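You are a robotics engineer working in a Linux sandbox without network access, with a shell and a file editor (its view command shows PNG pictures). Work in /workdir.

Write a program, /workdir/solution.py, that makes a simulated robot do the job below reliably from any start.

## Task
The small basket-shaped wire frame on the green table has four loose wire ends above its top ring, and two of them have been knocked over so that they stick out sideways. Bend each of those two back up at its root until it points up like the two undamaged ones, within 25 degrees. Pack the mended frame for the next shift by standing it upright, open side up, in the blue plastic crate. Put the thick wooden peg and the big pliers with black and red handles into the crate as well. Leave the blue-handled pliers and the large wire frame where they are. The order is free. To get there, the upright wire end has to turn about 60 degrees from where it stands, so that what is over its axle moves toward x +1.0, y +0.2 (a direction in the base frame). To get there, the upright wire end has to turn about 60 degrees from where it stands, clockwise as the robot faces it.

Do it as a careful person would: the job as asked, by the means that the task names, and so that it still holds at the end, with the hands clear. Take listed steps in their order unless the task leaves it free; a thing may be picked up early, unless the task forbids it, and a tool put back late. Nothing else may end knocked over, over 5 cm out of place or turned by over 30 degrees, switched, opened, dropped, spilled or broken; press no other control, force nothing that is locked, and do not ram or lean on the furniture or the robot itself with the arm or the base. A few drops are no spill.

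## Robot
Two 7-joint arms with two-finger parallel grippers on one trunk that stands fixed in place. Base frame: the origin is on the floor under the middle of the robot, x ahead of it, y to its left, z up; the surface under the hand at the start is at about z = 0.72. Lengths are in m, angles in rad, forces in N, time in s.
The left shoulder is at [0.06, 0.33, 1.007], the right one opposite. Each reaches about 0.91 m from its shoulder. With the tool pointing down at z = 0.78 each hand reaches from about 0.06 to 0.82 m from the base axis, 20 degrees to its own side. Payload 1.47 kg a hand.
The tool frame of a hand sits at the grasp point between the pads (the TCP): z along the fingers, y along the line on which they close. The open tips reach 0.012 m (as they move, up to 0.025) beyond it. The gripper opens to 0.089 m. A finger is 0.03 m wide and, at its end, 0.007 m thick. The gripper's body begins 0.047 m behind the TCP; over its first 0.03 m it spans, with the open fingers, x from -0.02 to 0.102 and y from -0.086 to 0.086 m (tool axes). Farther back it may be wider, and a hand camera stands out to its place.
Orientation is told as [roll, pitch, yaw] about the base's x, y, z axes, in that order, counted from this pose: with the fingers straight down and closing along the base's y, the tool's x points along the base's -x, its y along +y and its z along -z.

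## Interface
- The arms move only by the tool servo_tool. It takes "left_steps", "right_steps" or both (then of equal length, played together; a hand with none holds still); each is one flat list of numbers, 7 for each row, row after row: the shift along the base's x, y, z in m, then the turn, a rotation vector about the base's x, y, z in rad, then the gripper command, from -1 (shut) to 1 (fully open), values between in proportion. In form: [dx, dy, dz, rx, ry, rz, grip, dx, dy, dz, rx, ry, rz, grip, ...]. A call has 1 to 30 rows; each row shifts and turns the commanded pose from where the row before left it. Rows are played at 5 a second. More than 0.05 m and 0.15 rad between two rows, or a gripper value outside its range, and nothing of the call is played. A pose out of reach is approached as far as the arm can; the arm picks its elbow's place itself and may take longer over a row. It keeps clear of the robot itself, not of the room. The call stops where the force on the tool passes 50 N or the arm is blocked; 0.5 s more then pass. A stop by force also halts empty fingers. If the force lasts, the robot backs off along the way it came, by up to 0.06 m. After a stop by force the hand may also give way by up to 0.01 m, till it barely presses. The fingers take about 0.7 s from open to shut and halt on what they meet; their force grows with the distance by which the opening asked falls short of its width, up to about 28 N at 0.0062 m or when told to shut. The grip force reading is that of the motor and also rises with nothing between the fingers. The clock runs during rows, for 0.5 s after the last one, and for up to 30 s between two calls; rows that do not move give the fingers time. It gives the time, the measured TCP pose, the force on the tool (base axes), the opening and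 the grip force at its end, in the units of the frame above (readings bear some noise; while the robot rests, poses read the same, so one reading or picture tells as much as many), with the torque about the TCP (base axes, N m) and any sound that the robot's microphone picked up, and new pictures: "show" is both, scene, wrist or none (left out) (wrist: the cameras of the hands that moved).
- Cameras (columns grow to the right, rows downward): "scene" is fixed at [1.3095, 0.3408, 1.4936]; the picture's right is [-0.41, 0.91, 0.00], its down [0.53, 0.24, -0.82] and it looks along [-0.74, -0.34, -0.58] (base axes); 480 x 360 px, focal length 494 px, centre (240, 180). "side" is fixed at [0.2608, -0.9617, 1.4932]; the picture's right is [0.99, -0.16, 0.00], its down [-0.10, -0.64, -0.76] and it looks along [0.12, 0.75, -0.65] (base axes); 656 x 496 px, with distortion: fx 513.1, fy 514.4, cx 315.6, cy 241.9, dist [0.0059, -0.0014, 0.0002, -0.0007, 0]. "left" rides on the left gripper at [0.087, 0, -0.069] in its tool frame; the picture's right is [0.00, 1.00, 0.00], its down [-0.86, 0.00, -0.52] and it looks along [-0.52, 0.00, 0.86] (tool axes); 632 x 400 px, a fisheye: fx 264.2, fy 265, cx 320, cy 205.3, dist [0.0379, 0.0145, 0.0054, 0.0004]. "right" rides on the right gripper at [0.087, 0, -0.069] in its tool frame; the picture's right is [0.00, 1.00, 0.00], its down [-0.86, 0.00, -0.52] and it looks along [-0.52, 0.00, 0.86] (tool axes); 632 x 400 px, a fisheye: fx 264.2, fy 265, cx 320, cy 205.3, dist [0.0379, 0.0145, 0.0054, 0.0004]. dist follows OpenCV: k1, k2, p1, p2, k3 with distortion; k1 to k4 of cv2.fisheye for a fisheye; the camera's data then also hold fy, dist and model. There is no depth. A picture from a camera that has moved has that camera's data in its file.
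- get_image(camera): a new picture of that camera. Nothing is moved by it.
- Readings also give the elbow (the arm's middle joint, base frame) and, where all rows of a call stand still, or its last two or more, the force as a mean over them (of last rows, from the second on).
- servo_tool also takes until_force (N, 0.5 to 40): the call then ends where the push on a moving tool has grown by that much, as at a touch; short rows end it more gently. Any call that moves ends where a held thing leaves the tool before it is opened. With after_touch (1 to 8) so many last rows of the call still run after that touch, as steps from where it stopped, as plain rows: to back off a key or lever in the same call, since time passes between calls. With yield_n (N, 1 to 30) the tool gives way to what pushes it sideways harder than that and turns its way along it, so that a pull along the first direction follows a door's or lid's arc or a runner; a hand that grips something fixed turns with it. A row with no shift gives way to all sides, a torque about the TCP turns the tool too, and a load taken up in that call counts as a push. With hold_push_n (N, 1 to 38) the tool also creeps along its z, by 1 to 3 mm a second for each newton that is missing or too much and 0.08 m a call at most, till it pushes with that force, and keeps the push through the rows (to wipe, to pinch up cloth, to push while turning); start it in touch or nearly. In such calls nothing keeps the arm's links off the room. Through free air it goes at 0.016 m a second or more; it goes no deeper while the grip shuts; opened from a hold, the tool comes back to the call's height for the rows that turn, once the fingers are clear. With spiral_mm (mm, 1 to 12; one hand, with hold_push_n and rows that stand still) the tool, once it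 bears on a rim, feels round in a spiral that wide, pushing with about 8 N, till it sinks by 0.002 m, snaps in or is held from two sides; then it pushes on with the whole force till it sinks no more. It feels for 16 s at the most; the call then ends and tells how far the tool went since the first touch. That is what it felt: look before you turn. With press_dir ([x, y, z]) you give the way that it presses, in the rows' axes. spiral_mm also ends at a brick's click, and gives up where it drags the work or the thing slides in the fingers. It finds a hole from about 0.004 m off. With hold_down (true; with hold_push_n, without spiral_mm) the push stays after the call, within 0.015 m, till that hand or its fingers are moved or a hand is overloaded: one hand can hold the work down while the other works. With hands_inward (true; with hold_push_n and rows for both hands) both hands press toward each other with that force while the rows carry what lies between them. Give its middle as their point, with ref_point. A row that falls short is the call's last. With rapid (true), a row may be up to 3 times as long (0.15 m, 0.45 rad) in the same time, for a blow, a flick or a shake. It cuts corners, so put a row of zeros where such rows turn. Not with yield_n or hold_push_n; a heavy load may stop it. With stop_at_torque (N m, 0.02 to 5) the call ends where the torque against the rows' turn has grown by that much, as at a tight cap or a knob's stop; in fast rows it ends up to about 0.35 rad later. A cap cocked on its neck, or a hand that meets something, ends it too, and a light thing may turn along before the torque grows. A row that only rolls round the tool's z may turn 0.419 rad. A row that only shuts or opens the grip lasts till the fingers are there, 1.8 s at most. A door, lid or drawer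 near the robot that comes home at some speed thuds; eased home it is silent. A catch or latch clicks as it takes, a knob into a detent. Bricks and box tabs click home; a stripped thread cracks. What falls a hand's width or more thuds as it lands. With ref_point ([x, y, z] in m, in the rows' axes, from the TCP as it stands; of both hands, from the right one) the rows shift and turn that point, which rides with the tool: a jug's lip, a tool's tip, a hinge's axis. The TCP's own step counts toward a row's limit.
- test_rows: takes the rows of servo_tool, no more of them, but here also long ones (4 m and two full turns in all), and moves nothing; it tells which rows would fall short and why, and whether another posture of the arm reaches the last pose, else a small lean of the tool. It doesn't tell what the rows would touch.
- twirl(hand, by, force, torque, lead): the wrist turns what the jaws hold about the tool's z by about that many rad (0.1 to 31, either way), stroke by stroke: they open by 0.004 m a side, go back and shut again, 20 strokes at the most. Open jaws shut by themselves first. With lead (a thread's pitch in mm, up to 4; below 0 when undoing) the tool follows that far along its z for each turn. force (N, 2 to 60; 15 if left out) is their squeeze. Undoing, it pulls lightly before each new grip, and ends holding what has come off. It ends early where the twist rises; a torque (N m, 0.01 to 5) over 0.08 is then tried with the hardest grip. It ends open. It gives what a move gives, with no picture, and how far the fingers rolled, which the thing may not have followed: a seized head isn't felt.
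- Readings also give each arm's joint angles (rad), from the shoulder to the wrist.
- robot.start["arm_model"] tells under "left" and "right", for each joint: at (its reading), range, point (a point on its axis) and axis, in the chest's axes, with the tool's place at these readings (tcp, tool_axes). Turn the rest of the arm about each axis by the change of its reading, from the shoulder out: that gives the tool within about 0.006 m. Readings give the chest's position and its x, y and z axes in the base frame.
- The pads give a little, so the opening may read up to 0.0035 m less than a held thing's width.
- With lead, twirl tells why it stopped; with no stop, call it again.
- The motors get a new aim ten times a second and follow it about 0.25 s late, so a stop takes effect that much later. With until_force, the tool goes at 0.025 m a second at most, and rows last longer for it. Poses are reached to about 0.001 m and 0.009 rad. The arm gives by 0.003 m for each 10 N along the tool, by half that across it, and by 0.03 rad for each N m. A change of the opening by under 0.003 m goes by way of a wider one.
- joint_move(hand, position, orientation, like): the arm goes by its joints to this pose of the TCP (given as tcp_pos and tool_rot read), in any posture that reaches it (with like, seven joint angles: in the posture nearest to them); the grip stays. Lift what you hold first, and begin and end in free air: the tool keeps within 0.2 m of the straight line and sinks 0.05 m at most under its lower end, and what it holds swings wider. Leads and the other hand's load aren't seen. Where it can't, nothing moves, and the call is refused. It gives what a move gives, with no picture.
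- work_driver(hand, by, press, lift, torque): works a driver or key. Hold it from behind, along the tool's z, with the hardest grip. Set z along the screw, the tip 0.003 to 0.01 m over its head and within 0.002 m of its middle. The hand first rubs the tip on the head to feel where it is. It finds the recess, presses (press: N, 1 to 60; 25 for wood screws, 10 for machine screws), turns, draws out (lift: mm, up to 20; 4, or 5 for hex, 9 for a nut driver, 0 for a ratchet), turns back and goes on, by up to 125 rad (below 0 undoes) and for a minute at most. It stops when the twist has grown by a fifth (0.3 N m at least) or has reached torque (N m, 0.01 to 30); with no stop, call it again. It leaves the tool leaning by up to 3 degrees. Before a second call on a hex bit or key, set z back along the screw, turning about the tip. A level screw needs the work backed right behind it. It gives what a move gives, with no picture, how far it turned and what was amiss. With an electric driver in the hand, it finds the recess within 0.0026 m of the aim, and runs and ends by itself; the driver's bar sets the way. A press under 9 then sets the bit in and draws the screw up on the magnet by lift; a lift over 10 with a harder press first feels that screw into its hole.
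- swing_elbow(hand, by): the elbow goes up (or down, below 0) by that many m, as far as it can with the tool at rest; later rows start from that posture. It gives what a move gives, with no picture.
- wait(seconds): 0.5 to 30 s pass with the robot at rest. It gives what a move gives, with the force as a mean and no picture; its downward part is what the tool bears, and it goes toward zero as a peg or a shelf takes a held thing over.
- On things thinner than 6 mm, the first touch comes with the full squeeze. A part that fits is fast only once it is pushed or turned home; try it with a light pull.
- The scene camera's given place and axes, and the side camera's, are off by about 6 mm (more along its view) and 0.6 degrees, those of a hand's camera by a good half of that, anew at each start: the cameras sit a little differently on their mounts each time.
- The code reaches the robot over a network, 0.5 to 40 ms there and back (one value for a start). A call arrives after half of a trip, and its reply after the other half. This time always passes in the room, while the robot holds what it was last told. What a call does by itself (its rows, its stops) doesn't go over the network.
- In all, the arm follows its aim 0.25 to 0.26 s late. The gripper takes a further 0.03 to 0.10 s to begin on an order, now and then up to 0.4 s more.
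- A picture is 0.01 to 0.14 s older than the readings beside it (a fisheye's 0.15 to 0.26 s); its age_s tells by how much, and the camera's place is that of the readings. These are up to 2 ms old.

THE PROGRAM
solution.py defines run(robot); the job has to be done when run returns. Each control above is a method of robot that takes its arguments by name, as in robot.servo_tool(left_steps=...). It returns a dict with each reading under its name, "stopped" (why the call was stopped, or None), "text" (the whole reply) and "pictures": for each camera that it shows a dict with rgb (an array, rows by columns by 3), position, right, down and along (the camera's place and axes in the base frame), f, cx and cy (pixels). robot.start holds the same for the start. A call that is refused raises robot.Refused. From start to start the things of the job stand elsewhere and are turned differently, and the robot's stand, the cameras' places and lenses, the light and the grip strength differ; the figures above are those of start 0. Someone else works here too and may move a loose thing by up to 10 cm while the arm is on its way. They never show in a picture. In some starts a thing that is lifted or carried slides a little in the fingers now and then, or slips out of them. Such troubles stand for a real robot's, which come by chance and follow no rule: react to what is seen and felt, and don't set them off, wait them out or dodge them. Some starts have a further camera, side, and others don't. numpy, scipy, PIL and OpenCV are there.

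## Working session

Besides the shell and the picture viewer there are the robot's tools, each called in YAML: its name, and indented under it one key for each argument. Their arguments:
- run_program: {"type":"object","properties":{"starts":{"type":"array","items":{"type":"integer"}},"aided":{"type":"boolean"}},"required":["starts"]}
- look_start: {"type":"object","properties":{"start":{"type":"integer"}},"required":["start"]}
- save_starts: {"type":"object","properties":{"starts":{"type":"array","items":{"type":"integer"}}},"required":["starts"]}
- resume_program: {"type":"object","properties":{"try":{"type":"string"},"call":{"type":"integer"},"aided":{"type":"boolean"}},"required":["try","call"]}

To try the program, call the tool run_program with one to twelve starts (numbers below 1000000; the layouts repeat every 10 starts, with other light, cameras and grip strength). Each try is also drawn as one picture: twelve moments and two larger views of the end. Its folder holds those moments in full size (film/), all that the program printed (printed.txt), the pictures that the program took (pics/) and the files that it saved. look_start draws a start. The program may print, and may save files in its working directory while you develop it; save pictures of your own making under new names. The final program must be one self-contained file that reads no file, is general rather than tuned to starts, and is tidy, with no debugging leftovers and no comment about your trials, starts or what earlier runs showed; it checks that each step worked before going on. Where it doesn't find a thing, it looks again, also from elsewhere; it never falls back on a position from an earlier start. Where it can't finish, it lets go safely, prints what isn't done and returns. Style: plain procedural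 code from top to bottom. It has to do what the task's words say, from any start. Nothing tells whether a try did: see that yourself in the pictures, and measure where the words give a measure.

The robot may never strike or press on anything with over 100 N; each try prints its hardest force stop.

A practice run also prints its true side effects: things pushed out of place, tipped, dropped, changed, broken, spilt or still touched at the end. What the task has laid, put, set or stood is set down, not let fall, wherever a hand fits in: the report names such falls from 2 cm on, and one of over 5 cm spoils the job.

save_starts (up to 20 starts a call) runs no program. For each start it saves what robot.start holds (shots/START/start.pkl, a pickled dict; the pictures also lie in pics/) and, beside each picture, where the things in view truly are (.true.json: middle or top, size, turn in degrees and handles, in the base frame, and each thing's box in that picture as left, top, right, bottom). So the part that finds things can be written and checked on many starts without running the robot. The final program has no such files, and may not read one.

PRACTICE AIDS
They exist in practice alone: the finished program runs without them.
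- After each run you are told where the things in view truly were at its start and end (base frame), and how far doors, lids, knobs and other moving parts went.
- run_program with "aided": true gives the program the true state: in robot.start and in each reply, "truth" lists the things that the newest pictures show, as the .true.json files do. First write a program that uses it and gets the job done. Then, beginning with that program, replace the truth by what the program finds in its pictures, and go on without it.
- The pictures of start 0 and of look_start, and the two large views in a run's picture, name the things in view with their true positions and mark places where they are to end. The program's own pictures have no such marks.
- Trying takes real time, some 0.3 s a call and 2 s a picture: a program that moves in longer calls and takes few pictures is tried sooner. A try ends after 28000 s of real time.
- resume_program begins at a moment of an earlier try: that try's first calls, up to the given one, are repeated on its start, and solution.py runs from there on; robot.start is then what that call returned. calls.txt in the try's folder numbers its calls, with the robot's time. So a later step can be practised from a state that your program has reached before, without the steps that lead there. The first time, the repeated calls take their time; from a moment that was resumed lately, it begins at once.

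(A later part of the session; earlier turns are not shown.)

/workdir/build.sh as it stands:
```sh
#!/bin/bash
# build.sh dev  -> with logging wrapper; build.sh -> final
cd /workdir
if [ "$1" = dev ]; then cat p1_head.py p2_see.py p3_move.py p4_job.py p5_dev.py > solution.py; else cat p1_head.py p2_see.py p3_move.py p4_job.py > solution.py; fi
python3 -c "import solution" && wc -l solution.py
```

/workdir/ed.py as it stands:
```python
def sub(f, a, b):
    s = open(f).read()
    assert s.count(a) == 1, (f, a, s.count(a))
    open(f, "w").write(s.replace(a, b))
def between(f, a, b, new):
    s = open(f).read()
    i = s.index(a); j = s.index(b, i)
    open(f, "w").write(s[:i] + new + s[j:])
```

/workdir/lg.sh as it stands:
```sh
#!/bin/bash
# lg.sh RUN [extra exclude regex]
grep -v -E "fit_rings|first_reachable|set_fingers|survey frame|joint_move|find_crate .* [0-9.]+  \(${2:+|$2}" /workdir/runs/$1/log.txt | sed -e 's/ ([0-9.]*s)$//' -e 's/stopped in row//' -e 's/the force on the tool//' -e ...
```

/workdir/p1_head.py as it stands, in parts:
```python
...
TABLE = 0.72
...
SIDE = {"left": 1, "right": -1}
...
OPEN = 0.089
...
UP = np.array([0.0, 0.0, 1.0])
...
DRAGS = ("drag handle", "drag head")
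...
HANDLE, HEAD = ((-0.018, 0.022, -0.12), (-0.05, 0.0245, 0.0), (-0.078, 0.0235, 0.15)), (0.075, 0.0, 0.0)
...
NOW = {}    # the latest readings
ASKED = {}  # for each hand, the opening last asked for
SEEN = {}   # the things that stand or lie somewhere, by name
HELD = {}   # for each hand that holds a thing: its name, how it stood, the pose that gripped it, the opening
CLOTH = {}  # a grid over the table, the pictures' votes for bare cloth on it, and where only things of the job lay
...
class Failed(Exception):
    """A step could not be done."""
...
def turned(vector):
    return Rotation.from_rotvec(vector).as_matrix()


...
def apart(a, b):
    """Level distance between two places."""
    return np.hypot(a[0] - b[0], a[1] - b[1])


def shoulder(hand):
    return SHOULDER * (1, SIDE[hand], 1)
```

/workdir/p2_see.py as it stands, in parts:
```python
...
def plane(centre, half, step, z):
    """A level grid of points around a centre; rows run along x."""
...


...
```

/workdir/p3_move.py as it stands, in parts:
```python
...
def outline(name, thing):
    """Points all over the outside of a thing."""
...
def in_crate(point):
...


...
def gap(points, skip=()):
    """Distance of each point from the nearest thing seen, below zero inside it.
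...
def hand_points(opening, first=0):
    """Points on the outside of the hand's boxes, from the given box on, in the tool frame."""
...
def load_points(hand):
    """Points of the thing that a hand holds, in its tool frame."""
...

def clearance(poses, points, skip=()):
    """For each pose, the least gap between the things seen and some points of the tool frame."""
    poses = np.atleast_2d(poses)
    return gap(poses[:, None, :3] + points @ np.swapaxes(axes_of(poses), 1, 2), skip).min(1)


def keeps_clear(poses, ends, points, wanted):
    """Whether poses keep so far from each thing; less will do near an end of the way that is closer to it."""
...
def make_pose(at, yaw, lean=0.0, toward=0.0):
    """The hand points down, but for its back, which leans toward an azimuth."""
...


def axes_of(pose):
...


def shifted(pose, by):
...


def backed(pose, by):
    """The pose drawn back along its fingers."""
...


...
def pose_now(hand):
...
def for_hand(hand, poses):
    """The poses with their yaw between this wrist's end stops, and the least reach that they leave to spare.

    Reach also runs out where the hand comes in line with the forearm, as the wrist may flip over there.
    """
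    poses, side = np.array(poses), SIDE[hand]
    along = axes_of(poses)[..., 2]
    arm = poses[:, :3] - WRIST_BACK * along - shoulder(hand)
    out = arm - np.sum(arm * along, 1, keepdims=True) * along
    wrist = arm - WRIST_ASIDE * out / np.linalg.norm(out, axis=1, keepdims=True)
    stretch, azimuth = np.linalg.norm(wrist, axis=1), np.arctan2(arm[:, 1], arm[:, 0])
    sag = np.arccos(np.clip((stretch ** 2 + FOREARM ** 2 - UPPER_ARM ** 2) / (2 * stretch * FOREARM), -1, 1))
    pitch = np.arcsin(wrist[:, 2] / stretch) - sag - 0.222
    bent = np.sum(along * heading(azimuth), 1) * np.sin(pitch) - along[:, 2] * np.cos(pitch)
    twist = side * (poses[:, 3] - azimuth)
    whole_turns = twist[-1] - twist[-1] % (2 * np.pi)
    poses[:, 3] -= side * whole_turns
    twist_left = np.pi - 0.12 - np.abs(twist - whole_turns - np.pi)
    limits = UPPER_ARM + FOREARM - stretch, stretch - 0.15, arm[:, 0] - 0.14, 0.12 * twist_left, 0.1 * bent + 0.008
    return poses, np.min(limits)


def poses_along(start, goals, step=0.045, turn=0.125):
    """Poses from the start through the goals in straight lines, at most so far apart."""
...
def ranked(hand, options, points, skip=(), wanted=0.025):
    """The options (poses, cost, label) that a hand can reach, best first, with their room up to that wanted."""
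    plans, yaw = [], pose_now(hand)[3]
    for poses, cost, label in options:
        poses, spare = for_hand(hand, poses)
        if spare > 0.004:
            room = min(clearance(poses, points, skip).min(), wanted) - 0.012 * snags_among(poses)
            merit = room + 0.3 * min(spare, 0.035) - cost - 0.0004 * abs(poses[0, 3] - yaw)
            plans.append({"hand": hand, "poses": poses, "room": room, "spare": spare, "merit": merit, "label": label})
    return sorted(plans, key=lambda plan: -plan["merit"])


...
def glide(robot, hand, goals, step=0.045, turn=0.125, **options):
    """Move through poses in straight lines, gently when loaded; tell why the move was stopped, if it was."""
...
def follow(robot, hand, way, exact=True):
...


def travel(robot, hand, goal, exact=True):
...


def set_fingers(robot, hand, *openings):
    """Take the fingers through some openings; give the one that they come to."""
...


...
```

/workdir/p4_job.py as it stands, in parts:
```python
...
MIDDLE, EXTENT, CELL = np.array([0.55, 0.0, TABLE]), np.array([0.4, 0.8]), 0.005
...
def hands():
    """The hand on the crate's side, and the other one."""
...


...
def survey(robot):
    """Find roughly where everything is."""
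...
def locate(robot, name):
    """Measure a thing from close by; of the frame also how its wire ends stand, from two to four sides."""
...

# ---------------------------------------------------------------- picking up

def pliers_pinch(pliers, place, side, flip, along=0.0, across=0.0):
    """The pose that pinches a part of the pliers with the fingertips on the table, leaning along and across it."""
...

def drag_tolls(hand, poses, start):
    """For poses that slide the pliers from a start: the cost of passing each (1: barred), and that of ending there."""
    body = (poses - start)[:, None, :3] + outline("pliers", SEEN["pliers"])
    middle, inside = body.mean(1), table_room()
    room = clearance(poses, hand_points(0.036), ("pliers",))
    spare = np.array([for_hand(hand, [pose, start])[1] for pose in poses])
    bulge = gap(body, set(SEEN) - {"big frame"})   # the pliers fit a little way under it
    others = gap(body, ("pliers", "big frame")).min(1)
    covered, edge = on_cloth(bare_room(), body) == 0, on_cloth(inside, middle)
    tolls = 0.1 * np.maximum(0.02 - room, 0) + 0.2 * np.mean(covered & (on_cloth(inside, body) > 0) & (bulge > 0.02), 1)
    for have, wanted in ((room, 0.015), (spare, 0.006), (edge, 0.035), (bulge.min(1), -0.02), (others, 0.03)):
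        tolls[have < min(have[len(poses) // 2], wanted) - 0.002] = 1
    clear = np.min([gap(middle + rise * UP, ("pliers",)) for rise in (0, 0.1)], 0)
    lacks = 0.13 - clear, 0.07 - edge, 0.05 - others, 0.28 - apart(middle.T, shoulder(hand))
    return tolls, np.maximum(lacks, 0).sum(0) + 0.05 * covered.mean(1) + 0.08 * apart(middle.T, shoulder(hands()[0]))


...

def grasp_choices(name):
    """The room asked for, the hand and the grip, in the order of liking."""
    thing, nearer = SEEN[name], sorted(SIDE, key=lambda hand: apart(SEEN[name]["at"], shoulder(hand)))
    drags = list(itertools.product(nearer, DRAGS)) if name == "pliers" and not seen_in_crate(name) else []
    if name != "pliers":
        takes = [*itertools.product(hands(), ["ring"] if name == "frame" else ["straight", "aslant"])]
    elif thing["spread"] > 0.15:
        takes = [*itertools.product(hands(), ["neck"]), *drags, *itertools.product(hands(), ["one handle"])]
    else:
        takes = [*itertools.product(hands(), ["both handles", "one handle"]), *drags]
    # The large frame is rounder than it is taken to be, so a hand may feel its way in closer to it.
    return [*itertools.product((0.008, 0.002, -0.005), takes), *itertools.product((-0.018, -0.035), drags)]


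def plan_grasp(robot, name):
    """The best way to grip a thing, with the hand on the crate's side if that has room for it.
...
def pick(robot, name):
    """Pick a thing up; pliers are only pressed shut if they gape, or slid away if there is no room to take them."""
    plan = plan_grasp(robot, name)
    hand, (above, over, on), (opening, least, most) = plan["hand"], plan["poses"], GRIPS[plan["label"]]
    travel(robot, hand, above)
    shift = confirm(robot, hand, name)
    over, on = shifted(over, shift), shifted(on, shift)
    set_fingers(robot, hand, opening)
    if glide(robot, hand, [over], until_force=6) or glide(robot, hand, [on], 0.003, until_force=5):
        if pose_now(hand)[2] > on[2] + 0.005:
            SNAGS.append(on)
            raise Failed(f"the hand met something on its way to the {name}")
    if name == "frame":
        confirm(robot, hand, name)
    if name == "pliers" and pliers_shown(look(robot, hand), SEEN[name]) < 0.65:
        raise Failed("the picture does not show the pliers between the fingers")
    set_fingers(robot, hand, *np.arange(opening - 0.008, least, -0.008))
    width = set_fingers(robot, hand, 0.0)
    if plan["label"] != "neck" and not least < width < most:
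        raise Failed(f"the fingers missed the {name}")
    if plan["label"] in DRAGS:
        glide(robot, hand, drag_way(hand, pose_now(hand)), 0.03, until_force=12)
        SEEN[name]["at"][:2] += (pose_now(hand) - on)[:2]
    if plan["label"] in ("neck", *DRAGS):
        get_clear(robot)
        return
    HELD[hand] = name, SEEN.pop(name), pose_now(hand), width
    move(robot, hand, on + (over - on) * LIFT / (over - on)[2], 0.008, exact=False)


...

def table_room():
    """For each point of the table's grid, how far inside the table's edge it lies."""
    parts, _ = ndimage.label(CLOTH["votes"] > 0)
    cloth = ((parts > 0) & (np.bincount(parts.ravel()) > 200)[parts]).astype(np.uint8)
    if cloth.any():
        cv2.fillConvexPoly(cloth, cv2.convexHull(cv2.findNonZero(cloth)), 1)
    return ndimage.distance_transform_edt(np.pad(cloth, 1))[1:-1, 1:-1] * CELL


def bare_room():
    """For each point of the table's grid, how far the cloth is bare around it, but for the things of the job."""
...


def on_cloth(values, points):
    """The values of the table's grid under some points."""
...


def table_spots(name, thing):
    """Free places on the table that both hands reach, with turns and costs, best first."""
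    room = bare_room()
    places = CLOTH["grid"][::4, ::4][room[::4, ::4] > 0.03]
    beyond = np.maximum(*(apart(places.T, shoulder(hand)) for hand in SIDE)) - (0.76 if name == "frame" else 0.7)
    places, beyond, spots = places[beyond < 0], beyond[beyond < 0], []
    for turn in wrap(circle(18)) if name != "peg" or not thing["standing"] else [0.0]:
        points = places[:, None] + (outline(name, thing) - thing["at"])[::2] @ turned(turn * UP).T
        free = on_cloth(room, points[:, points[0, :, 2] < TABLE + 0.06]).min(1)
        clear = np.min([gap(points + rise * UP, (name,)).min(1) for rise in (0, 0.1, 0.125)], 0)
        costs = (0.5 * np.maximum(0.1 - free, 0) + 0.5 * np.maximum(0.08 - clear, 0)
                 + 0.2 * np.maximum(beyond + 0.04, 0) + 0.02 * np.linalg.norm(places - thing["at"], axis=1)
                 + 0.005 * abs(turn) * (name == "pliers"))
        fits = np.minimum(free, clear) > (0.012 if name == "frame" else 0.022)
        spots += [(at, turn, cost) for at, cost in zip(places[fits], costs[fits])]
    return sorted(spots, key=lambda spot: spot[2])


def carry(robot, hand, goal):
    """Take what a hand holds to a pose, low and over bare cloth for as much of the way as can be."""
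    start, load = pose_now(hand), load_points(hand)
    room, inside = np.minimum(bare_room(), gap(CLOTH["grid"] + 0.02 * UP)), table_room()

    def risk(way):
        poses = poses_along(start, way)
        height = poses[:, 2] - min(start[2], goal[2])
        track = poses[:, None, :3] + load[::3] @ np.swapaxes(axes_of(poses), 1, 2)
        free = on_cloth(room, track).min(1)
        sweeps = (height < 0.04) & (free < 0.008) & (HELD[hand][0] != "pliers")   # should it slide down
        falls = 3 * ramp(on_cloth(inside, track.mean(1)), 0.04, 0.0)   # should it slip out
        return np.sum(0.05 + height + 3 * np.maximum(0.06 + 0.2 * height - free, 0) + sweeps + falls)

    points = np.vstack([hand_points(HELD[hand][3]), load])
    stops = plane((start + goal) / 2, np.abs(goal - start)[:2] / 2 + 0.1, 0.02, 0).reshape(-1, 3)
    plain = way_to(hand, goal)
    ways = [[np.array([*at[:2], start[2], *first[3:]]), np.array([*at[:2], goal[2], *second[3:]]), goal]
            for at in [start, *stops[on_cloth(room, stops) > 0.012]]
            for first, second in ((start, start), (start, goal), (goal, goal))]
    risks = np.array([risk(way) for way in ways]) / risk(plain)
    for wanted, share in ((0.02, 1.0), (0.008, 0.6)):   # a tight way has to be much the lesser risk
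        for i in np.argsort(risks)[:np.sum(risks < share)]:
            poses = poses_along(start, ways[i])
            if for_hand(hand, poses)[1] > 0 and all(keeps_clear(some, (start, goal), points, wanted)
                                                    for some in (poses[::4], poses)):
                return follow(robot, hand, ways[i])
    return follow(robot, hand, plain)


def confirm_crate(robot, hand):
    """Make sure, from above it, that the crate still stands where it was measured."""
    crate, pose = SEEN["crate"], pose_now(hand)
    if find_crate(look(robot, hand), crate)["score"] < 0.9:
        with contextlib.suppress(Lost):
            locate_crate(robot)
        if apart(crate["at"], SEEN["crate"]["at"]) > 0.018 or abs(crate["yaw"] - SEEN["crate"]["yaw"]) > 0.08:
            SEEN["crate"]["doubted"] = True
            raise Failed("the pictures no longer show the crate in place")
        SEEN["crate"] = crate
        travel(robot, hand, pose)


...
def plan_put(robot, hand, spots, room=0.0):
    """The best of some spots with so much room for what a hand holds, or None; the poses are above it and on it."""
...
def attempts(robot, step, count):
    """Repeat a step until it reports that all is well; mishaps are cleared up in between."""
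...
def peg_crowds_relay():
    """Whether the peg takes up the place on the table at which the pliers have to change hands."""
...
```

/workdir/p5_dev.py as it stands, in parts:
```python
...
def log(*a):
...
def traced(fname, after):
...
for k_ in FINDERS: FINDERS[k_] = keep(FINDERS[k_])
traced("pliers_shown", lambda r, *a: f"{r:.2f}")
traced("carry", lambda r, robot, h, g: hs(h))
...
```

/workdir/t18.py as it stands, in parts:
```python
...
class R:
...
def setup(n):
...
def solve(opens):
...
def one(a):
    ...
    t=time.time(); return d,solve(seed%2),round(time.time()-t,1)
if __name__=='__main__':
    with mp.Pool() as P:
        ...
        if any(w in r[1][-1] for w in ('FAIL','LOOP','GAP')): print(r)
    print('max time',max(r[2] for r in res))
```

```bash
cd /workdir && ./build.sh && cat > t24.py <<'E'
"""fuzz: after the final grasp of displaced pliers, how does the carry to the relay go?"""
from t18 import *
import t18
POSE={}
S.pose_now=lambda h:POSE.get(h,S.make_pose((.35,S.SIDE[h]*.4,1.),S.SIDE[h]*1.5)).copy()
WAY=[]
S.follow=lambda r,h,way,exact=True:WAY.append(way)
def carry_test():
    p=S.plan_grasp(R(),'pliers'); h=p['hand']
    if h=='left': return 'left'
    on=p['poses'][-1]; th=S.SEEN.pop('pliers'); S.HELD[h]=('pliers',th,on,.0613 if 'both' in p['label'] else .016); S.ASKED[h]=0.; POSE[h]=S.shifted(on,.04*S.UP)
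    try:
        pl=S.plan_put(R(),h,S.table_spots('pliers',th)[:400])
        if not pl: return 'NOPLACE'
        WAY.clear(); t=time.time(); S.carry(R(),h,pl['poses'][0]); t=time.time()-t; ps=S.poses_along(POSE[h],WAY[0],.01)
        mid=ps[:,:3]+(S.load_points(h).mean(0)@np.swapaxes(S.axes_of(ps),1,2)); e=S.on_cloth(S.table_room(),mid)
        n=len(S.poses_along(POSE[h],WAY[0],.018,.08))
        return ('HIGH' if ps[:,2].max()>.95 else 'mid' if ps[:,2].max()>.82 else 'low')+(' EDGE' if (e<min(.01,e[0])).mean()>.05 else ''),n,round(t,1)
    finally: S.HELD.clear(); POSE.clear()
def two(a):
    n,seed=a
    if seed<0: setup(n); d,seq=(n,seed),solve(0)
    else: d,seq,_=one(a)
    if S.peg_crowds_relay(): S.SEEN.pop('peg')
    c=carry_test() if 'handle' in seq[-1] else '-'
    return d,seq,c
if __name__=='__main__':
    with mp.Pool() as P: res=P.map(two,[(n,s) for n in range(100,110) for s in range(-1,int(sys.argv[1]))],1)
    print([(r[0][0],r[2]) for r in res if r[0][1]<0])
    res=[r for r in res if r[0][1]>=0]
    for k,v in sorted(collections.Counter(('drag' if any('drag' in s for s in r[1]) else 'plain',r[2] if isinstance(r[2],str) else r[2][0]) for r in res).items()): print(v,k)
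    print('mean rows',np.mean([r[2][1] for r in res if not isinstance(r[2],str)]),'max time',max(r[2][2] for r in res if not isinstance(r[2],str)))
    pickle.dump(res,open('/tmp/res.pkl','wb'))
E
OMP_NUM_THREADS=1 timeout 570 python3 t24.py 14
```

```text
1514 solution.py
[(100, ('low', 8, 0.1)), (101, ('low', 23, 4.4)), (102, 'left'), (103, ('low', 29, 0.3)), (104, ('low', 20, 1.1)), (105, ('low', 21, 0.3)), (106, 'left'), (107, ('low', 19, 0.2)), (108, ('low', 27, 4.2)), (109, ('low', 19, 0.2))]
6 ('drag', 'HIGH')
32 ('drag', 'left')
12 ('drag', 'low')
9 ('plain', 'HIGH')
17 ('plain', 'left')
64 ('plain', 'low')
mean rows 31.725274725274726 max time 9.3
```

```bash
cd /workdir && mkdir -p bak/e0 && cp p1_head.py p2_see.py p3_move.py p4_job.py bak/e0/ && python3 - <<'E'
from ed import sub, between
sub('p3_move.py','''    """The poses with their yaw between this wrist's end stops, and the least reach that they leave to spare.
''','''    """The poses with the last one's yaw between this wrist's end stops, and the reach that each leaves to spare.
''')
sub('p3_move.py','    return poses, np.min(limits)\n','    return poses, np.min(limits, 0)\n')
sub('p3_move.py','''        poses, spare = for_hand(hand, poses)
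        if spare > 0.004:''','''        poses, spares = for_hand(hand, poses)
        spare = spares.min()
        if spare > 0.004:''')
sub('p3_move.py','''def clearance(poses, points, skip=()):
    """For each pose, the least gap between the things seen and some points of the tool frame."""
    poses = np.atleast_2d(poses)
    return gap(poses[:, None, :3] + points @ np.swapaxes(axes_of(poses), 1, 2), skip).min(1)
''','''def placed(poses, points):
    """For each pose, where some points of the tool frame are in the base frame."""
    poses = np.atleast_2d(poses)
    return poses[:, None, :3] + points @ np.swapaxes(axes_of(poses), 1, 2)


def clearance(poses, points, skip=()):
    """For each pose, the least gap between the things seen and some points of the tool frame."""
    return gap(placed(poses, points), skip).min(1)
''')
sub('p4_job.py','        track = poses[:, None, :3] + load[::3] @ np.swapaxes(axes_of(poses), 1, 2)\n','        track = placed(poses, load[::3])\n')
between('p4_job.py','            if for_hand(hand, poses)[1] > 0 and all(','def confirm_crate(','''            if for_hand(hand, poses)[1].min() > 0 and all(keeps_clear(some, (start, goal), points, wanted)
                                                          for some in (poses[::4], poses)):
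                return follow(robot, hand, ways[i])
    if HELD[hand][0] == "pliers" and not in_crate(goal[:3]) and plain[0][2] > goal[2] + 0.1:
        count = round((goal[3] - start[3]) / 0.25)
        way = level_way(hand, start, load, HELD[hand][3], 0.25 * np.arange(min(count, 0) - 3, max(count, 0) + 4),
                        lambda poses: (apart(poses.T, goal) > 0.03) | (np.abs(poses[:, 3] - goal[3]) > 0.2))
        if way and glide(robot, hand, way):
            raise Failed(f"the {hand} hand was stopped on its way")
    return travel(robot, hand, goal)


''')
s=open('p4_job.py').read()
# take the cloth helpers and the level way into a section of their own
i=s.index('def table_room():'); j=s.index('def table_spots(')
cloth=s[i:j]; s=s[:i]+s[j:]
i=s.index('def drag_tolls('); j=s.index('def grasp_choices(')
s=s[:i]+s[j:]
new='''# ---------------------------------------------------------------- ways over the cloth

'''+cloth+'''def passing_tolls(hand, poses, load, opening):
    """What it costs to pass each of some poses with the pliers low over the table; the first pose is the start.

    A toll of 1 bars a pose that lacks room or reach, or is near the table's edge, more so than the start.
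    """
    body, inside = placed(poses, load), table_room()
    room = clearance(poses, hand_points(opening), ("pliers",))
    spare = for_hand(hand, poses[::-1])[1][::-1]
    edge = on_cloth(inside, body.mean(1))
    bulge = gap(body, set(SEEN) - {"big frame"})   # the pliers fit a little way under it
    others = gap(body, ("pliers", "big frame")).min(1)
    clutter = (on_cloth(bare_room(), body) == 0) & (on_cloth(inside, body) > 0) & (bulge > 0.02)
    tolls = 0.1 * np.maximum(0.02 - room, 0) + 0.1 * np.maximum(0.04 - edge, 0) + 0.2 * clutter.mean(1)
    for have, wanted in ((room, 0.012), (spare, 0.006), (edge, 0.03), (bulge.min(1), -0.015), (others, 0.03)):
        tolls[have < min(have[0], wanted) - 0.002] = 1
    return tolls


def level_way(hand, start, load, opening, turns, end_costs):
    """Poses that take the pliers through narrow places, over a grid of turns and shifts; none if it's best to stay.

    The way goes where the tolls on it and the end_costs of its last pose add up to the least.
    """
    shifts = np.pad(plane((0, 0), (0.2, 0.6), 0.02, 0), ((0, 0), (0, 0), (0, 3)))
    poses = np.array([[*start[:3], start[3] + turn, *turned(turn * UP)[:2, :2] @ start[4:]] + shifts for turn in turns])
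    shape, steps = poses.shape[:-1], 0.001 * np.linalg.norm(np.indices((3, 3, 3)) - 1, axis=0)
    tolls = np.reshape([passing_tolls(hand, np.vstack([start, *layer]), load, opening)[1:] for layer in poses], shape)
    effort = np.where(np.abs(poses - start).max(-1) < 1e-6, -0.008, 1.0)
    for _ in range(60):
        effort = np.minimum(effort, ndimage.grey_erosion(np.maximum(effort, 0), structure=-steps, mode="nearest") + tolls)
    cell, way = np.unravel_index(np.argmin(effort.ravel() + end_costs(poses.reshape(-1, 6))), shape), []
    while effort[cell] > 0:
        way.insert(0, poses[cell])
        around = np.pad(effort, 1, constant_values=1)[tuple(slice(i, i + 3) for i in cell)] + steps + (steps == 0)
        cell = tuple(np.add(cell, np.unravel_index(around.argmin(), around.shape)) - 1)
    return way


def drag_way(hand, start):
    """Poses by which a hand slides the pliers over the table to a freer place; none if it gets to no such place."""
    load = (outline("pliers", SEEN["pliers"]) - start[:3]) @ axes_of(start)

    def cramped(poses):
        body = placed(poses, load)
        middle = body.mean(1)
        lacks = (0.13 - np.minimum(*(gap(middle + rise * UP, ("pliers",)) for rise in (0, 0.1))),
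                 0.05 - gap(body, ("pliers", "big frame")).min(1),
                 0.07 - on_cloth(table_room(), middle),
                 0.28 - apart(middle.T, shoulder(hand)))
        return (np.maximum(lacks, 0).sum(0) + 0.05 * np.mean(on_cloth(bare_room(), body) == 0, 1)
                + 0.1 * apart(middle.T, shoulder(hands()[0])))
    return level_way(hand, shifted(start, 0.003 * UP), load, 0.036, [0.0], cramped)


'''
k=s.index('# ---------------------------------------------------------------- picking up')
s=s[:k]+new+s[k:]
open('p4_job.py','w').write(s)
s=open('t24.py').read()
s=s.replace("S.follow=lambda r,h,way,exact=True:WAY.append(way)","""def rec(r,h,way,*a,**k): WAY.extend(way); POSE[h]=way[-1].copy()
S.follow=S.glide=rec""").replace("WAY.clear(); t=time.time();","WAY.clear(); st=POSE[h].copy(); t=time.time();").replace("S.poses_along(POSE[h],WAY[0],","S.poses_along(st,WAY,")
open('t24.py','w').write(s)
E
./build.sh; awk 'length>120{print FILENAME": "FNR}' p?_*.py | grep -v p5; OMP_NUM_THREADS=1 timeout 570 python3 t24.py 14
```

```text
1547 solution.py
p4_job.py: 236
[(100, ('low', 8, 0.1)), (101, ('low', 23, 3.5)), (102, 'left'), (103, ('low', 29, 0.3)), (104, ('low', 20, 1.0)), (105, ('low', 21, 0.3)), (106, 'left'), (107, ('low', 19, 0.2)), (108, ('low', 27, 3.8)), (109, ('low', 19, 0.2))]
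34 ('drag', 'left')
16 ('drag', 'low')
17 ('plain', 'left')
73 ('plain', 'low')
mean rows 32.168539325842694 max time 16.1
```

```bash
cd /workdir && python3 - <<'E'
from ed import sub
sub('p4_job.py','''        effort = np.minimum(effort, ndimage.grey_erosion(np.maximum(effort, 0), structure=-steps, mode="nearest") + tolls)
''','''        onward = ndimage.grey_erosion(np.maximum(effort, 0), structure=-steps, mode="nearest")
        effort = np.minimum(effort, onward + tolls)
''')
sub('p5_dev.py','traced("pliers_shown"','''traced("level_way", lambda r, h, s, l, o, t, e: f"{len(t)} turns {np.round(s[[0, 1, 3]], 2)} -> " + " ".join(str(np.round(p[[0, 1, 3]], 2)) for p in r[2::3] + r[-1:]))
traced("pliers_shown"''')
E
./build.sh dev
```

```text
1634 solution.py
```

resume_program:
  try: "043_start100"
  call: 52

```text
start 100: the program ran to its end; ended at 610 s after 317 calls; force stops 0; side effects: none; picture: runs/048_start100/film.png
truly, at the start (base frame, m): small started wire frame middle [0.64, -0.05, 0.77], turned 180.0 degrees; crate top [0.681, 0.259, 0.733], turned 180.0 degrees; thick wooden mandrel middle [0.37, -0.233, 0.78], turned 87.0 degrees; combination pliers middle [0.423, -0.469, 0.728], turned -98.0 degrees
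truly, at the end (base frame, m): small started wire frame middle [0.754, 0.244, 0.784], turned -152.0 degrees; crate top [0.68, 0.259, 0.733], turned 180.0 degrees; thick wooden mandrel middle [0.547, 0.229, 0.793], turned -9.0 degrees; combination pliers middle [0.628, 0.274, 0.742], turned 91.0 degrees; raised wire end middle [0.58, -0.517, 0.966], turned to -0.0 degrees (shut 0.0, open 178.0); raised wire end middle middle [0.595, -0.508, 0.977], turned to 0.0 degrees (shut 0.0, open 178.0); raised wire end tip middle [0.614, -0.493, 0.987], turned to -0.0 degrees (shut 0.0, open 178.0); steel parts dish middle [0.43, 0.68, 0.741], turned 180.0 degrees; wire S-hook middle [0.51, 0.57, 0.722], turned -55.0 degrees
truly, parts that move: pliers handle turns from 0 (shut) to 32 (open) degrees: 4.4 at the start, -0 to 6 on the way, 0 at the end; pliers handle turns from 0 (shut) to 32 (open) degrees: 6 at the start, 6 to 6 on the way, 6 at the end; pliers handle turns from 0 (shut) to 32 (open) degrees: 4.4 at the start, 4.4 to 4.4 on the way, 4.4 at the end; raised wire end turns from 0 (shut) to 178 (open) degrees: -0 at the start, -0 to -0 on the way, -0 at the end; raised wire end middle turns from 0 (shut) to 178 (open) degrees: 0 at the start, 0 to 0 on the way, 0 at the end; raised wire end tip turns from 0 (shut) to 178 (open) degrees: -0 at the start, -0 to -0 on the way, -0 at the end; short hooked wire end middle turns from 0 (shut) to 178 (open) degrees: 0 at the start, 0 to 0 on the way, 0 at the end; upright wire end tip turns from 0 (shut) to 178 (open) degrees: -0 at the start, -0 to 0.3 on the way, 0.3 at the end
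```

resume_program:
  try: "043_start107"
  call: 58

```text
start 107: the program ran to its end; ended at 705 s after 341 calls; force stops 0; side effects: none; picture: runs/049_start107/film.png
truly, at the start (base frame, m): small started wire frame middle [0.567, -0.018, 0.77], turned 172.0 degrees; crate top [0.631, 0.309, 0.733], turned 180.0 degrees; thick wooden mandrel middle [0.664, -0.195, 0.78], turned 72.0 degrees; combination pliers middle [0.346, -0.542, 0.728], turned -81.0 degrees; raised wire end middle middle [0.545, -0.458, 0.977], turned to 0.0 degrees (shut 0.0, open 178.0)
truly, at the end (base frame, m): small started wire frame middle [0.702, 0.305, 0.784], turned -150.0 degrees; crate top [0.631, 0.309, 0.733], turned 180.0 degrees; thick wooden mandrel middle [0.491, 0.284, 0.792], turned -129.0 degrees; combination pliers middle [0.56, 0.296, 0.741], turned -90.0 degrees; raised wire end middle [0.53, -0.467, 0.966], turned to -0.0 degrees (shut 0.0, open 178.0); raised wire end middle middle [0.545, -0.458, 0.977], turned to 0.0 degrees (shut 0.0, open 178.0); raised wire end tip middle [0.564, -0.443, 0.987], turned to -0.0 degrees (shut 0.0, open 178.0); steel parts dish middle [0.38, 0.73, 0.741], turned 180.0 degrees; long cut length of wire middle [0.32, 0.395, 0.721]; wire S-hook middle [0.46, 0.62, 0.722], turned -55.0 degrees; middle cut length of wire middle [0.389, 0.38, 0.721]; upright wire end tip middle [0.64, 0.369, 0.9], turned to 0.2 degrees (shut 0.0, open 178.0)
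truly, parts that move: raised wire end middle turns from 0 (shut) to 178 (open) degrees: 0 at the start, 0 to 0 on the way, 0 at the end; pliers handle turns from 0 (shut) to 32 (open) degrees: 32 at the start, -0 to 32 on the way, 0 at the end; upright wire end tip turns from 0 (shut) to 178 (open) degrees: -0 at the start, -0 to -0 on the way, -0 at the end; upright wire end tip turns from 0 (shut) to 178 (open) degrees: -0 at the start, -0 to -0 on the way, -0 at the end; upright wire end tip turns from 0 (shut) to 178 (open) degrees: -0 at the start, -0 to -0 on the way, -0 at the end; upright wire end middle turns from 0 (shut) to 178 (open) degrees: -0 at the start, -0 to -0 on the way, -0 at the end; upright wire end middle turns from 0 (shut) to 178 (open) degrees: -0 at the start, -0 to -0 on the way, -0 at the end; upright wire end middle turns from 0 (shut) to 178 (open) degrees: 0 at the start, 0 to 0 on the way, 0 at the end
Trouble: the peg slipped out of the fingers
```

```bash
cd /workdir; for r in 048_start100 049_start107; do echo == $r; W=260 ./lg.sh $r 'confirm|shown|frame|bend|crate|peg|call' | head -16; done
```

```text
== 048_start100
[136] #34 locate pliers [ 0.466 -0.533 ] yaw 312 sc 0.83 spread 4
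[136] #34 level_way 1 turns [ 0.39 -0.5 -0.94] -> [ 0.35 -0.44 -0.94] [ 0.35 -0.38 -0.94] [ 0.35 -0.36 -0.94]
[136] #34 level_way 1 turns [ 0.39 -0.5 -4.09] -> [ 0.37 -0.56 -4.09] [ 0.37 -0.62 -4.09] [ 0.35 -0.68 -4.09] [ 0.35 -0.7 -4.09]
[136] #35 plan_grasp right drag handle [ 0.39 -0.5 0.74 -0.94 0. 0. ] room 0.013
[155] #46 level_way 1 turns [ 0.39 -0.5 -0.94] -> [ 0.35 -0.44 -0.94] [ 0.35 -0.38 -0.94] [ 0.35 -0.36 -0.94]
[167] #50 pick pliers nothing held
[169] #54 locate pliers [ 0.419 -0.396 ] yaw 310 sc 0.87 spread 4
[169] #55 plan_grasp right both handles [ 0.41 -0.38 0.74 -0.87 0. 0. ] room 0.025
[188] #67 pick pliers right w 0.0615 gf 28.0 F [-0.2, 0.6, -3.5] M [0.02, 0.01, -0.01]
[201] #72 carry right w 0.0615 gf 27.1 F [-0.5, 0.0, -2.8] M [0.0, -0.04, 0.01]
[210] #77 put right w 0.0886 gf 0.1 F [-0.4, 0.0, -0.4] M [-0.03, 0.01, 0.02]
[225] #84 locate pliers [ 0.509 -0.199 ] yaw 149 sc 0.91 spread 0
[225] #85 plan_grasp left both handles [ 0.53 -0.21 0.74 2.6 0. 0. ] room 0.021
[244] #96 pick pliers left w 0.0619 gf 27.4 F [-0.3, 0.0, -2.3] M [-0.01, -0.02, 0.0]
[254] #100 carry left w 0.0619 gf 27.0 F [-0.7, 0.6, -2.5] M [-0.01, -0.02, 0.0]
[273] #108 put left w 0.0889 gf 0.0 F [0.0, 0.0, 0.4] M [0.04, -0.01, 0.05]
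== 049_start107
[178] #39 locate pliers [ 0.362 -0.599 ] yaw 333 sc 0.83 spread 31
[178] #39 level_way 1 turns [ 0.34 -0.63 -6.37] -> [ 0.34 -0.69 -6.37] [ 0.36 -0.75 -6.37] [ 0.36 -0.75 -6.37]
[178] #39 level_way 1 turns [ 0.3 -0.63 -6.49] -> [ 0.3 -0.69 -6.49] [ 0.32 -0.75 -6.49] [ 0.32 -0.75 -6.49]
[178] #40 plan_grasp right drag handle [ 0.34 -0.63 0.74 -6.37 0. 0. ] room 0.025
[195] #50 level_way 1 turns [ 0.33 -0.63 -6.37] -> [ 0.33 -0.69 -6.37] [ 0.35 -0.75 -6.37] [ 0.35 -0.75 -6.37]
[206] #54 pick pliers nothing held
[209] #58 locate pliers [ 0.383 -0.718 ] yaw 333 sc 0.85 spread 30
[209] #59 plan_grasp right neck [ 0.4 -0.73 0.74 -6.75 0. 0. ] room 0.025
[229] #72 pick pliers nothing held
[232] #76 locate pliers [ 0.389 -0.718 ] yaw 333 sc 0.86 spread 0
[232] #77 plan_grasp right both handles [ 0.37 -0.71 0.74 -6.75 0. 0. ] room 0.025
[249] #88 pick pliers right w 0.0613 gf 28.0 F [-0.3, -0.7, -3.7] M [0.02, 0.02, 0.01]
[249] #89 level_way 27 turns [ 0.37 -0.71 -6.75] -> [ 0.33 -0.65 -6.25] [ 0.33 -0.59 -5.5 ] [ 0.33 -0.53 -5.25] [ 0.33 -0.47 -5.25] [ 0.35 -0.41 -4.5 ] [ 0.35 -0.35 -4.5 ] [ 0.37 -0.29 -4.25] [ 0.43 -0.25 -3.5 ] [ 0.43 -0.25 -2.75] [ 0.43 -0.25 -2. ] [ 0.43 -0
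[290] #94 carry right w 0.0613 gf 27.5 F [0.3, 0.2, -3.6] M [-0.02, 0.0, 0.0]
[298] #99 put right w 0.0885 gf 0.1 F [-0.8, 0.8, 0.0] M [0.02, -0.01, -0.04]
[310] #106 locate pliers [ 0.43 -0.238 ] yaw 253 sc 0.89 spread 0
```

```bash
cd /workdir; cat > p6_drag.py <<'E'

def _run(robot):
    NOW.update(robot.start); ASKED.update(left=OPEN, right=OPEN)
    CLOTH["grid"] = plane(MIDDLE, EXTENT, CELL, TABLE); CLOTH["votes"] = np.zeros(CLOTH["grid"].shape[:2]); CLOTH["taken"] = CLOTH["votes"] > 0
    survey(robot)
    G = globals()
    tests = [("drag head", HEAD, (0,), 0.6, 0, (-0.0, 0.05)), ("drag head", HEAD, (0,), 0.3, 0, (0.04, -0.03)), ("drag handle", HANDLE[2], (-1,), -0.6, 0.3, (0.04, 0.0)),
             ("drag head", HEAD, (0,), 0.6, 0, (-0.04, 0.0)), ("drag handle", HANDLE[0], (1,), 0.6, 0.3, (0.04, 0.0)), ("drag handle", HANDLE[1], (1,), -0.3, -0.3, (-0.04, 0.0)), ("drag head", HEAD, (0,), 0.0, 0, (0.0, -0.03))]
    for grip, place, sides, along, across, by in tests:
        G["grasp_choices"] = lambda name: [(0.002, (h, grip)) for h in ("right", "left")]
        G["grasp_options"] = lambda g, t: [(pliers_pinch(t, place, s, f, along, across), 0) for s in sides for f in (0, np.pi)]
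        G["drag_way"] = lambda h, s: [shifted(s, (*np.multiply(by, k), 0.003)) for k in (0.5, 1)]
        log("TEST", grip, place, sides, along, across, by)
        def step():
            locate(robot, "pliers"); pick(robot, "pliers"); return True
        attempts(robot, step, 1)
    locate(robot, "pliers")
E
cat p1_head.py p2_see.py p3_move.py p4_job.py p5_dev.py p6_drag.py > solution.py; python3 -c "import solution"
```

```text
(no output)
```

run_program:
  starts: [102]

```text
start 102: the program ran to its end; ended at 176 s after 117 calls; force stops 0; side effects: none; picture: runs/050_start102/film.png
truly, at the start (base frame, m): small started wire frame middle [0.59, 0.0, 0.77], turned 180.0 degrees; crate top [0.631, 0.309, 0.733], turned 180.0 degrees; thick wooden mandrel middle [0.625, -0.155, 0.78], turned -143.0 degrees; combination pliers middle [0.364, -0.282, 0.728], turned -82.0 degrees; raised wire end tip middle [0.564, -0.443, 0.987], turned to -0.0 degrees (shut 0.0, open 178.0); raised wire end middle middle [0.545, -0.458, 0.977], turned to 0.0 degrees (shut 0.0, open 178.0); pliers handle middle [0.388, -0.264, 0.728], turned to 1.0 degrees (shut 0.0, open 32.0); small blue pliers middle [0.369, 0.05, 0.727], turned -85.0 degrees; pliers handle middle [0.393, 0.062, 0.726], turned to 6.0 degrees (shut 0.0, open 32.0)
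truly, at the end (base frame, m): small started wire frame middle [0.59, 0.0, 0.77], turned 180.0 degrees; crate top [0.631, 0.309, 0.733], turned 180.0 degrees; thick wooden mandrel middle [0.625, -0.155, 0.78], turned -143.0 degrees; combination pliers middle [0.412, -0.28, 0.728], turned -81.0 degrees; straight wire end tip middle [0.543, -0.348, 0.869], turned to -0.0 degrees (shut 0.0, open 178.0); straight wire end middle middle [0.549, -0.354, 0.86], turned to -0.0 degrees (shut 0.0, open 178.0); pliers handle middle [0.447, -0.264, 0.728], turned to 10.6 degrees (shut 0.0, open 32.0); upright wire end tip middle [0.611, -0.088, 0.879], turned to -0.0 degrees (shut 0.0, open 178.0); raised wire end tip middle [0.564, -0.443, 0.987], turned to -0.0 degrees (shut 0.0, open 178.0); raised wire end middle middle [0.545, -0.458, 0.977], turned to 0.0 degrees (shut 0.0, open 178.0); raised wire end middle [0.53, -0.467, 0.966], turned to -0.0 degrees (shut 0.0, open 178.0); pliers handle middle [0.393, 0.062, 0.726], turned to 6.0 degrees (shut 0.0, open 32.0); small blue pliers middle [0.369, 0.05, 0.727], turned -85.0 degrees; upright wire end tip middle [0.677, 0.021, 0.882], turned to -0.0 degrees (shut 0.0, open 178.0); large wire frame middle [0.656, -0.516, 0.87], turned 180.0 degrees; short hooked wire end middle middle [0.732, -0.51, 0.988], turned to 0.0 degrees (shut 0.0, open 178.0)
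truly, parts that move: raised wire end tip turns from 0 (shut) to 178 (open) degrees: -0 at the start, -0 to -0 on the way, -0 at the end; raised wire end middle turns from 0 (shut) to 178 (open) degrees: 0 at the start, 0 to 0 on the way, 0 at the end; pliers handle turns from 0 (shut) to 32 (open) degrees: 1 at the start, 0.6 to 1 on the way, 0.6 at the end; pliers handle turns from 0 (shut) to 32 (open) degrees: 6 at the start, 6 to 6 on the way, 6 at the end; pliers handle turns from 0 (shut) to 32 (open) degrees: 6 at the start, -0 to 8 on the way, 8 at the end; raised wire end turns from 0 (shut) to 178 (open) degrees: -0 at the start, -0 to -0 on the way, -0 at the end; short hooked wire end middle turns from 0 (shut) to 178 (open) degrees: 0 at the start, 0 to 0 on the way, 0 at the end; upright wire end tip turns from 0 (shut) to 178 (open) degrees: -0 at the start, -0 to -0 on the way, -0 at the end
Trouble: neither hand gets at the pliers
Trouble: neither hand gets at the pliers
Trouble: neither hand gets at the pliers
Trouble: the fingers missed the pliers
Trouble: neither hand gets at the pliers
```

```bash
cd /workdir && grep -v -E "fit_rings|first_reachable|joint_move|find_crate|survey" runs/050_start102/log.txt | sed -e 's/ ([0-9.]*s)$//' -e 's/  */ /g' | cut -c1-170 | tail -52
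```

```text
[45] #29 locate peg [ 0.626 -0.153 0.72 ] yaw 0 sc 0.89 standing
[45] TEST drag head (0.075, 0.0, 0.0) (0,) 0.6 0 (-0.0, 0.05)
[48] #33 locate pliers [ 0.376 -0.278 0.72 ] yaw 278 sc 0.89 spread 1
[48] plan_grasp FAILED neither hand gets at the pliers
[48] pick FAILED neither hand gets at the pliers
[48] TEST drag head (0.075, 0.0, 0.0) (0,) 0.3 0 (0.04, -0.03)
[52] #37 locate pliers [ 0.376 -0.279 0.72 ] yaw 278 sc 0.90 spread 0
[52] plan_grasp FAILED neither hand gets at the pliers
[52] pick FAILED neither hand gets at the pliers
[52] TEST drag handle (-0.078, 0.0235, 0.15) (-1,) -0.6 0.3 (0.04, 0.0)
[55] #41 locate pliers [ 0.376 -0.278 0.72 ] yaw 278 sc 0.89 spread 0
[61] #43 plan_grasp right drag handle [ 0.33 -0.2 0.75 -1.68 -0.61 -0.26] room 0.025
[65] #46 confirm pliers [-0. 0.001] sc 0.85
[67] #47 set_fingers 0.036 right w 0.0355 gf 0.1 F [0.7, 0.6, 0.0] M [-0.02, -0.02, 0.02]
[73] #51 pliers_shown 0.97
[75] #52 set_fingers 0.012 right w 0.0164 gf 14.1 F [-0.5, -0.4, -0.2] M [-0.01, 0.0, -0.01]
[76] #53 set_fingers 0.000 right w 0.0164 gf 28.1 F [0.8, 0.0, -0.2] M [0.01, -0.03, -0.01]
[79] #55 set_fingers 0.041 right w 0.0416 gf 0.1 F [0.0, -0.2, 0.2] M [-0.01, -0.01, 0.02]
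[83] #57 set_fingers 0.089 right w 0.0888 gf 0.1 F [0.1, 0.1, -1.1] M [0.0, 0.04, 0.0]
[83] #57 pick pliers nothing held
[83] TEST drag head (0.075, 0.0, 0.0) (0,) 0.6 0 (-0.04, 0.0)
[91] #62 locate pliers [ 0.418 -0.277 0.72 ] yaw 277 sc 0.89 spread 0
[91] plan_grasp FAILED neither hand gets at the pliers
[91] pick FAILED neither hand gets at the pliers
[91] TEST drag handle (-0.018, 0.022, -0.12) (1,) 0.6 0.3 (0.04, 0.0)
[94] #66 locate pliers [ 0.418 -0.277 0.72 ] yaw 277 sc 0.89 spread 0
[100] #68 plan_grasp right drag handle [ 0.43 -0.26 0.75 -1.47 0.61 -0.26] room 0.006
[106] #72 confirm pliers [-0.002 0. ] sc 0.85
[108] #73 set_fingers 0.036 right w 0.0358 gf 0.1 F [-0.3, -0.7, -0.6] M [-0.01, -0.01, 0.02]
[114] #77 pliers_shown 0.89
[116] #78 set_fingers 0.012 right w 0.0156 gf 10.9 F [-0.5, 0.0, 0.6] M [0.01, -0.01, -0.04]
[117] #79 set_fingers 0.000 right w 0.0156 gf 28.0 F [-0.7, -0.2, 0.4] M [0.01, -0.02, -0.01]
[117] call 80 stopped in row 1 (right hand): the force on the tool changed by as much as was asked; [0.439, -0.2549, 0.7634] {'right_ft_force': [2.2, 0.9, 10.5], 'right_g
[120] #81 set_fingers 0.025 right w 0.0247 gf 0.0 F [0.4, 0.0, -0.6] M [-0.01, 0.0, -0.02]
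[124] #83 set_fingers 0.089 right w 0.0887 gf 0.0 F [0.0, 0.2, 0.0] M [0.02, -0.01, -0.01]
[124] #83 pick pliers nothing held
[124] TEST drag handle (-0.05, 0.0245, 0.0) (1,) -0.3 -0.3 (-0.04, 0.0)
[133] #90 locate pliers [ 0.428 -0.275 0.72 ] yaw 276 sc 0.88 spread 8
[139] #92 plan_grasp right drag handle [ 0.46 -0.22 0.75 -1.49 -0.31 0.28] room 0.025
[144] #96 confirm pliers [0.002 0.001] sc 0.89
[146] #97 set_fingers 0.036 right w 0.0356 gf 0.1 F [0.2, -0.3, -0.7] M [-0.02, 0.03, 0.02]
[153] #101 pliers_shown 0.85
[155] #102 set_fingers 0.012 right w 0.0155 gf 11.0 F [-1.8, 0.8, 2.9] M [0.03, 0.09, -0.01]
[156] #103 set_fingers 0.000 right w 0.0 gf 22.0 F [-1.3, -1.0, 15.4] M [0.07, 0.14, 0.0]
[156] pick FAILED the fingers missed the pliers
[158] #104 set_fingers 0.025 right w 0.0248 gf 0.0 F [0.1, 0.3, 0.6] M [-0.02, 0.0, 0.01]
[162] #106 set_fingers 0.089 right w 0.0887 gf 0.1 F [-0.3, -0.2, 0.5] M [0.0, 0.04, -0.01]
[162] TEST drag head (0.075, 0.0, 0.0) (0,) 0.0 0 (0.0, -0.03)
[172] #113 locate pliers [ 0.429 -0.274 0.72 ] yaw 274 sc 0.88 spread 10
[172] plan_grasp FAILED neither hand gets at the pliers
[172] pick FAILED neither hand gets at the pliers
[176] #117 locate pliers [ 0.429 -0.274 0.72 ] yaw 274 sc 0.88 spread 10
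```

```bash
cd /workdir && python3 - <<'E'
from ed import sub
sub('p4_job.py','''    set_fingers(robot, hand, *np.arange(opening - 0.008, least, -0.008))
''','''    if plan["label"] in DRAGS:   # a leaning hand gets lower once its fingers are nearly shut
        set_fingers(robot, hand, most)
        glide(robot, hand, [backed(pose_now(hand), -0.012)], 0.001, until_force=3)
    else:
        set_fingers(robot, hand, *np.arange(opening - 0.008, least, -0.008))
''')
s=open('p6_drag.py').read()
i=s.index('    tests = ['); j=s.index('    for grip, place')
s=s[:i]+'''    H = "drag handle"
    tests = [(H, HANDLE[0], (-1,), 0.0, 0.3, (0.0, 0.08)), (H, HANDLE[0], (1,), 0.6, 0.3, (0.04, 0.0)), (H, HANDLE[1], (1,), -0.3, -0.3, (-0.04, 0.0)),
             ("drag head", HEAD, (0,), 0.6, 0, (0.03, 0.03)), ("drag head", HEAD, (0,), 0.3, 0, (-0.04, -0.02)), (H, HANDLE[1], (-1,), 0.3, -0.3, (-0.03, 0.0)),
             ("drag head", HEAD, (0,), 0.0, 0, (0.04, 0.0)), (H, HANDLE[2], (1,), -0.6, -0.3, (0.04, 0.0)), ("drag head", HEAD, (0,), -0.3, 0, (-0.03, -0.02))]
'''+s[j:]
open('p6_drag.py','w').write(s)
E
cat p1_head.py p2_see.py p3_move.py p4_job.py p5_dev.py p6_drag.py > solution.py; python3 -c "import solution"
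```

```text
(no output)
```

resume_program:
  try: "050_start102"
  call: 3

```text
start 102: the program ran to its end; ended at 353 s after 218 calls; force stops 0; side effects: none; picture: runs/051_start102/film.png
truly, at the start (base frame, m): small started wire frame middle [0.59, 0.0, 0.77], turned 180.0 degrees; crate top [0.631, 0.309, 0.733], turned 180.0 degrees; thick wooden mandrel middle [0.625, -0.155, 0.78], turned -143.0 degrees; combination pliers middle [0.364, -0.282, 0.728], turned -82.0 degrees; raised wire end tip middle [0.564, -0.443, 0.987], turned to -0.0 degrees (shut 0.0, open 178.0); raised wire end middle middle [0.545, -0.458, 0.977], turned to 0.0 degrees (shut 0.0, open 178.0); pliers handle middle [0.388, -0.264, 0.728], turned to 1.0 degrees (shut 0.0, open 32.0); small blue pliers middle [0.369, 0.05, 0.727], turned -85.0 degrees; pliers handle middle [0.393, 0.062, 0.726], turned to 6.0 degrees (shut 0.0, open 32.0)
truly, at the end (base frame, m): small started wire frame middle [0.594, -0.006, 0.77], turned -173.0 degrees; crate top [0.631, 0.309, 0.733], turned 180.0 degrees; thick wooden mandrel middle [0.625, -0.155, 0.78], turned -143.0 degrees; combination pliers middle [0.345, -0.207, 0.728], turned -84.0 degrees; pliers handle middle [0.368, -0.19, 0.728], turned to -0.0 degrees (shut 0.0, open 32.0); straight wire end tip middle [0.543, -0.348, 0.869], turned to -0.0 degrees (shut 0.0, open 178.0); straight wire end middle middle [0.549, -0.354, 0.86], turned to -0.0 degrees (shut 0.0, open 178.0); raised wire end middle [0.53, -0.467, 0.966], turned to -0.0 degrees (shut 0.0, open 178.0); raised wire end middle middle [0.545, -0.458, 0.977], turned to 0.0 degrees (shut 0.0, open 178.0); upright wire end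 tip middle [0.626, -0.09, 0.879], turned to -0.0 degrees (shut 0.0, open 178.0); raised wire end tip middle [0.564, -0.443, 0.987], turned to -0.0 degrees (shut 0.0, open 178.0); upright wire end middle middle [0.625, -0.088, 0.851], turned to -0.0 degrees (shut 0.0, open 178.0); small blue pliers middle [0.369, 0.05, 0.727], turned -85.0 degrees; pliers handle middle [0.393, 0.062, 0.726], turned to 6.0 degrees (shut 0.0, open 32.0); upright wire end tip middle [0.678, 0.026, 0.882], turned to -0.0 degrees (shut 0.0, open 178.0); upright wire end middle middle [0.676, 0.025, 0.852], turned to 0.0 degrees (shut 0.0, open 178.0)
truly, parts that move: raised wire end tip turns from 0 (shut) to 178 (open) degrees: -0 at the start, -0 to -0 on the way, -0 at the end; raised wire end middle turns from 0 (shut) to 178 (open) degrees: 0 at the start, 0 to 0 on the way, 0 at the end; pliers handle turns from 0 (shut) to 32 (open) degrees: 1 at the start, 1 to 1 on the way, 1 at the end; pliers handle turns from 0 (shut) to 32 (open) degrees: 6 at the start, 6 to 6 on the way, 6 at the end; pliers handle turns from 0 (shut) to 32 (open) degrees: 6 at the start, -0 to 8 on the way, 8 at the end; raised wire end turns from 0 (shut) to 178 (open) degrees: -0 at the start, -0 to -0 on the way, -0 at the end; short hooked wire end middle turns from 0 (shut) to 178 (open) degrees: 0 at the start, 0 to 0 on the way, 0 at the end; upright wire end tip turns from 0 (shut) to 178 (open) degrees: -0 at the start, -0 to -0 on the way, -0 at the end
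Trouble: neither hand gets at the pliers
```

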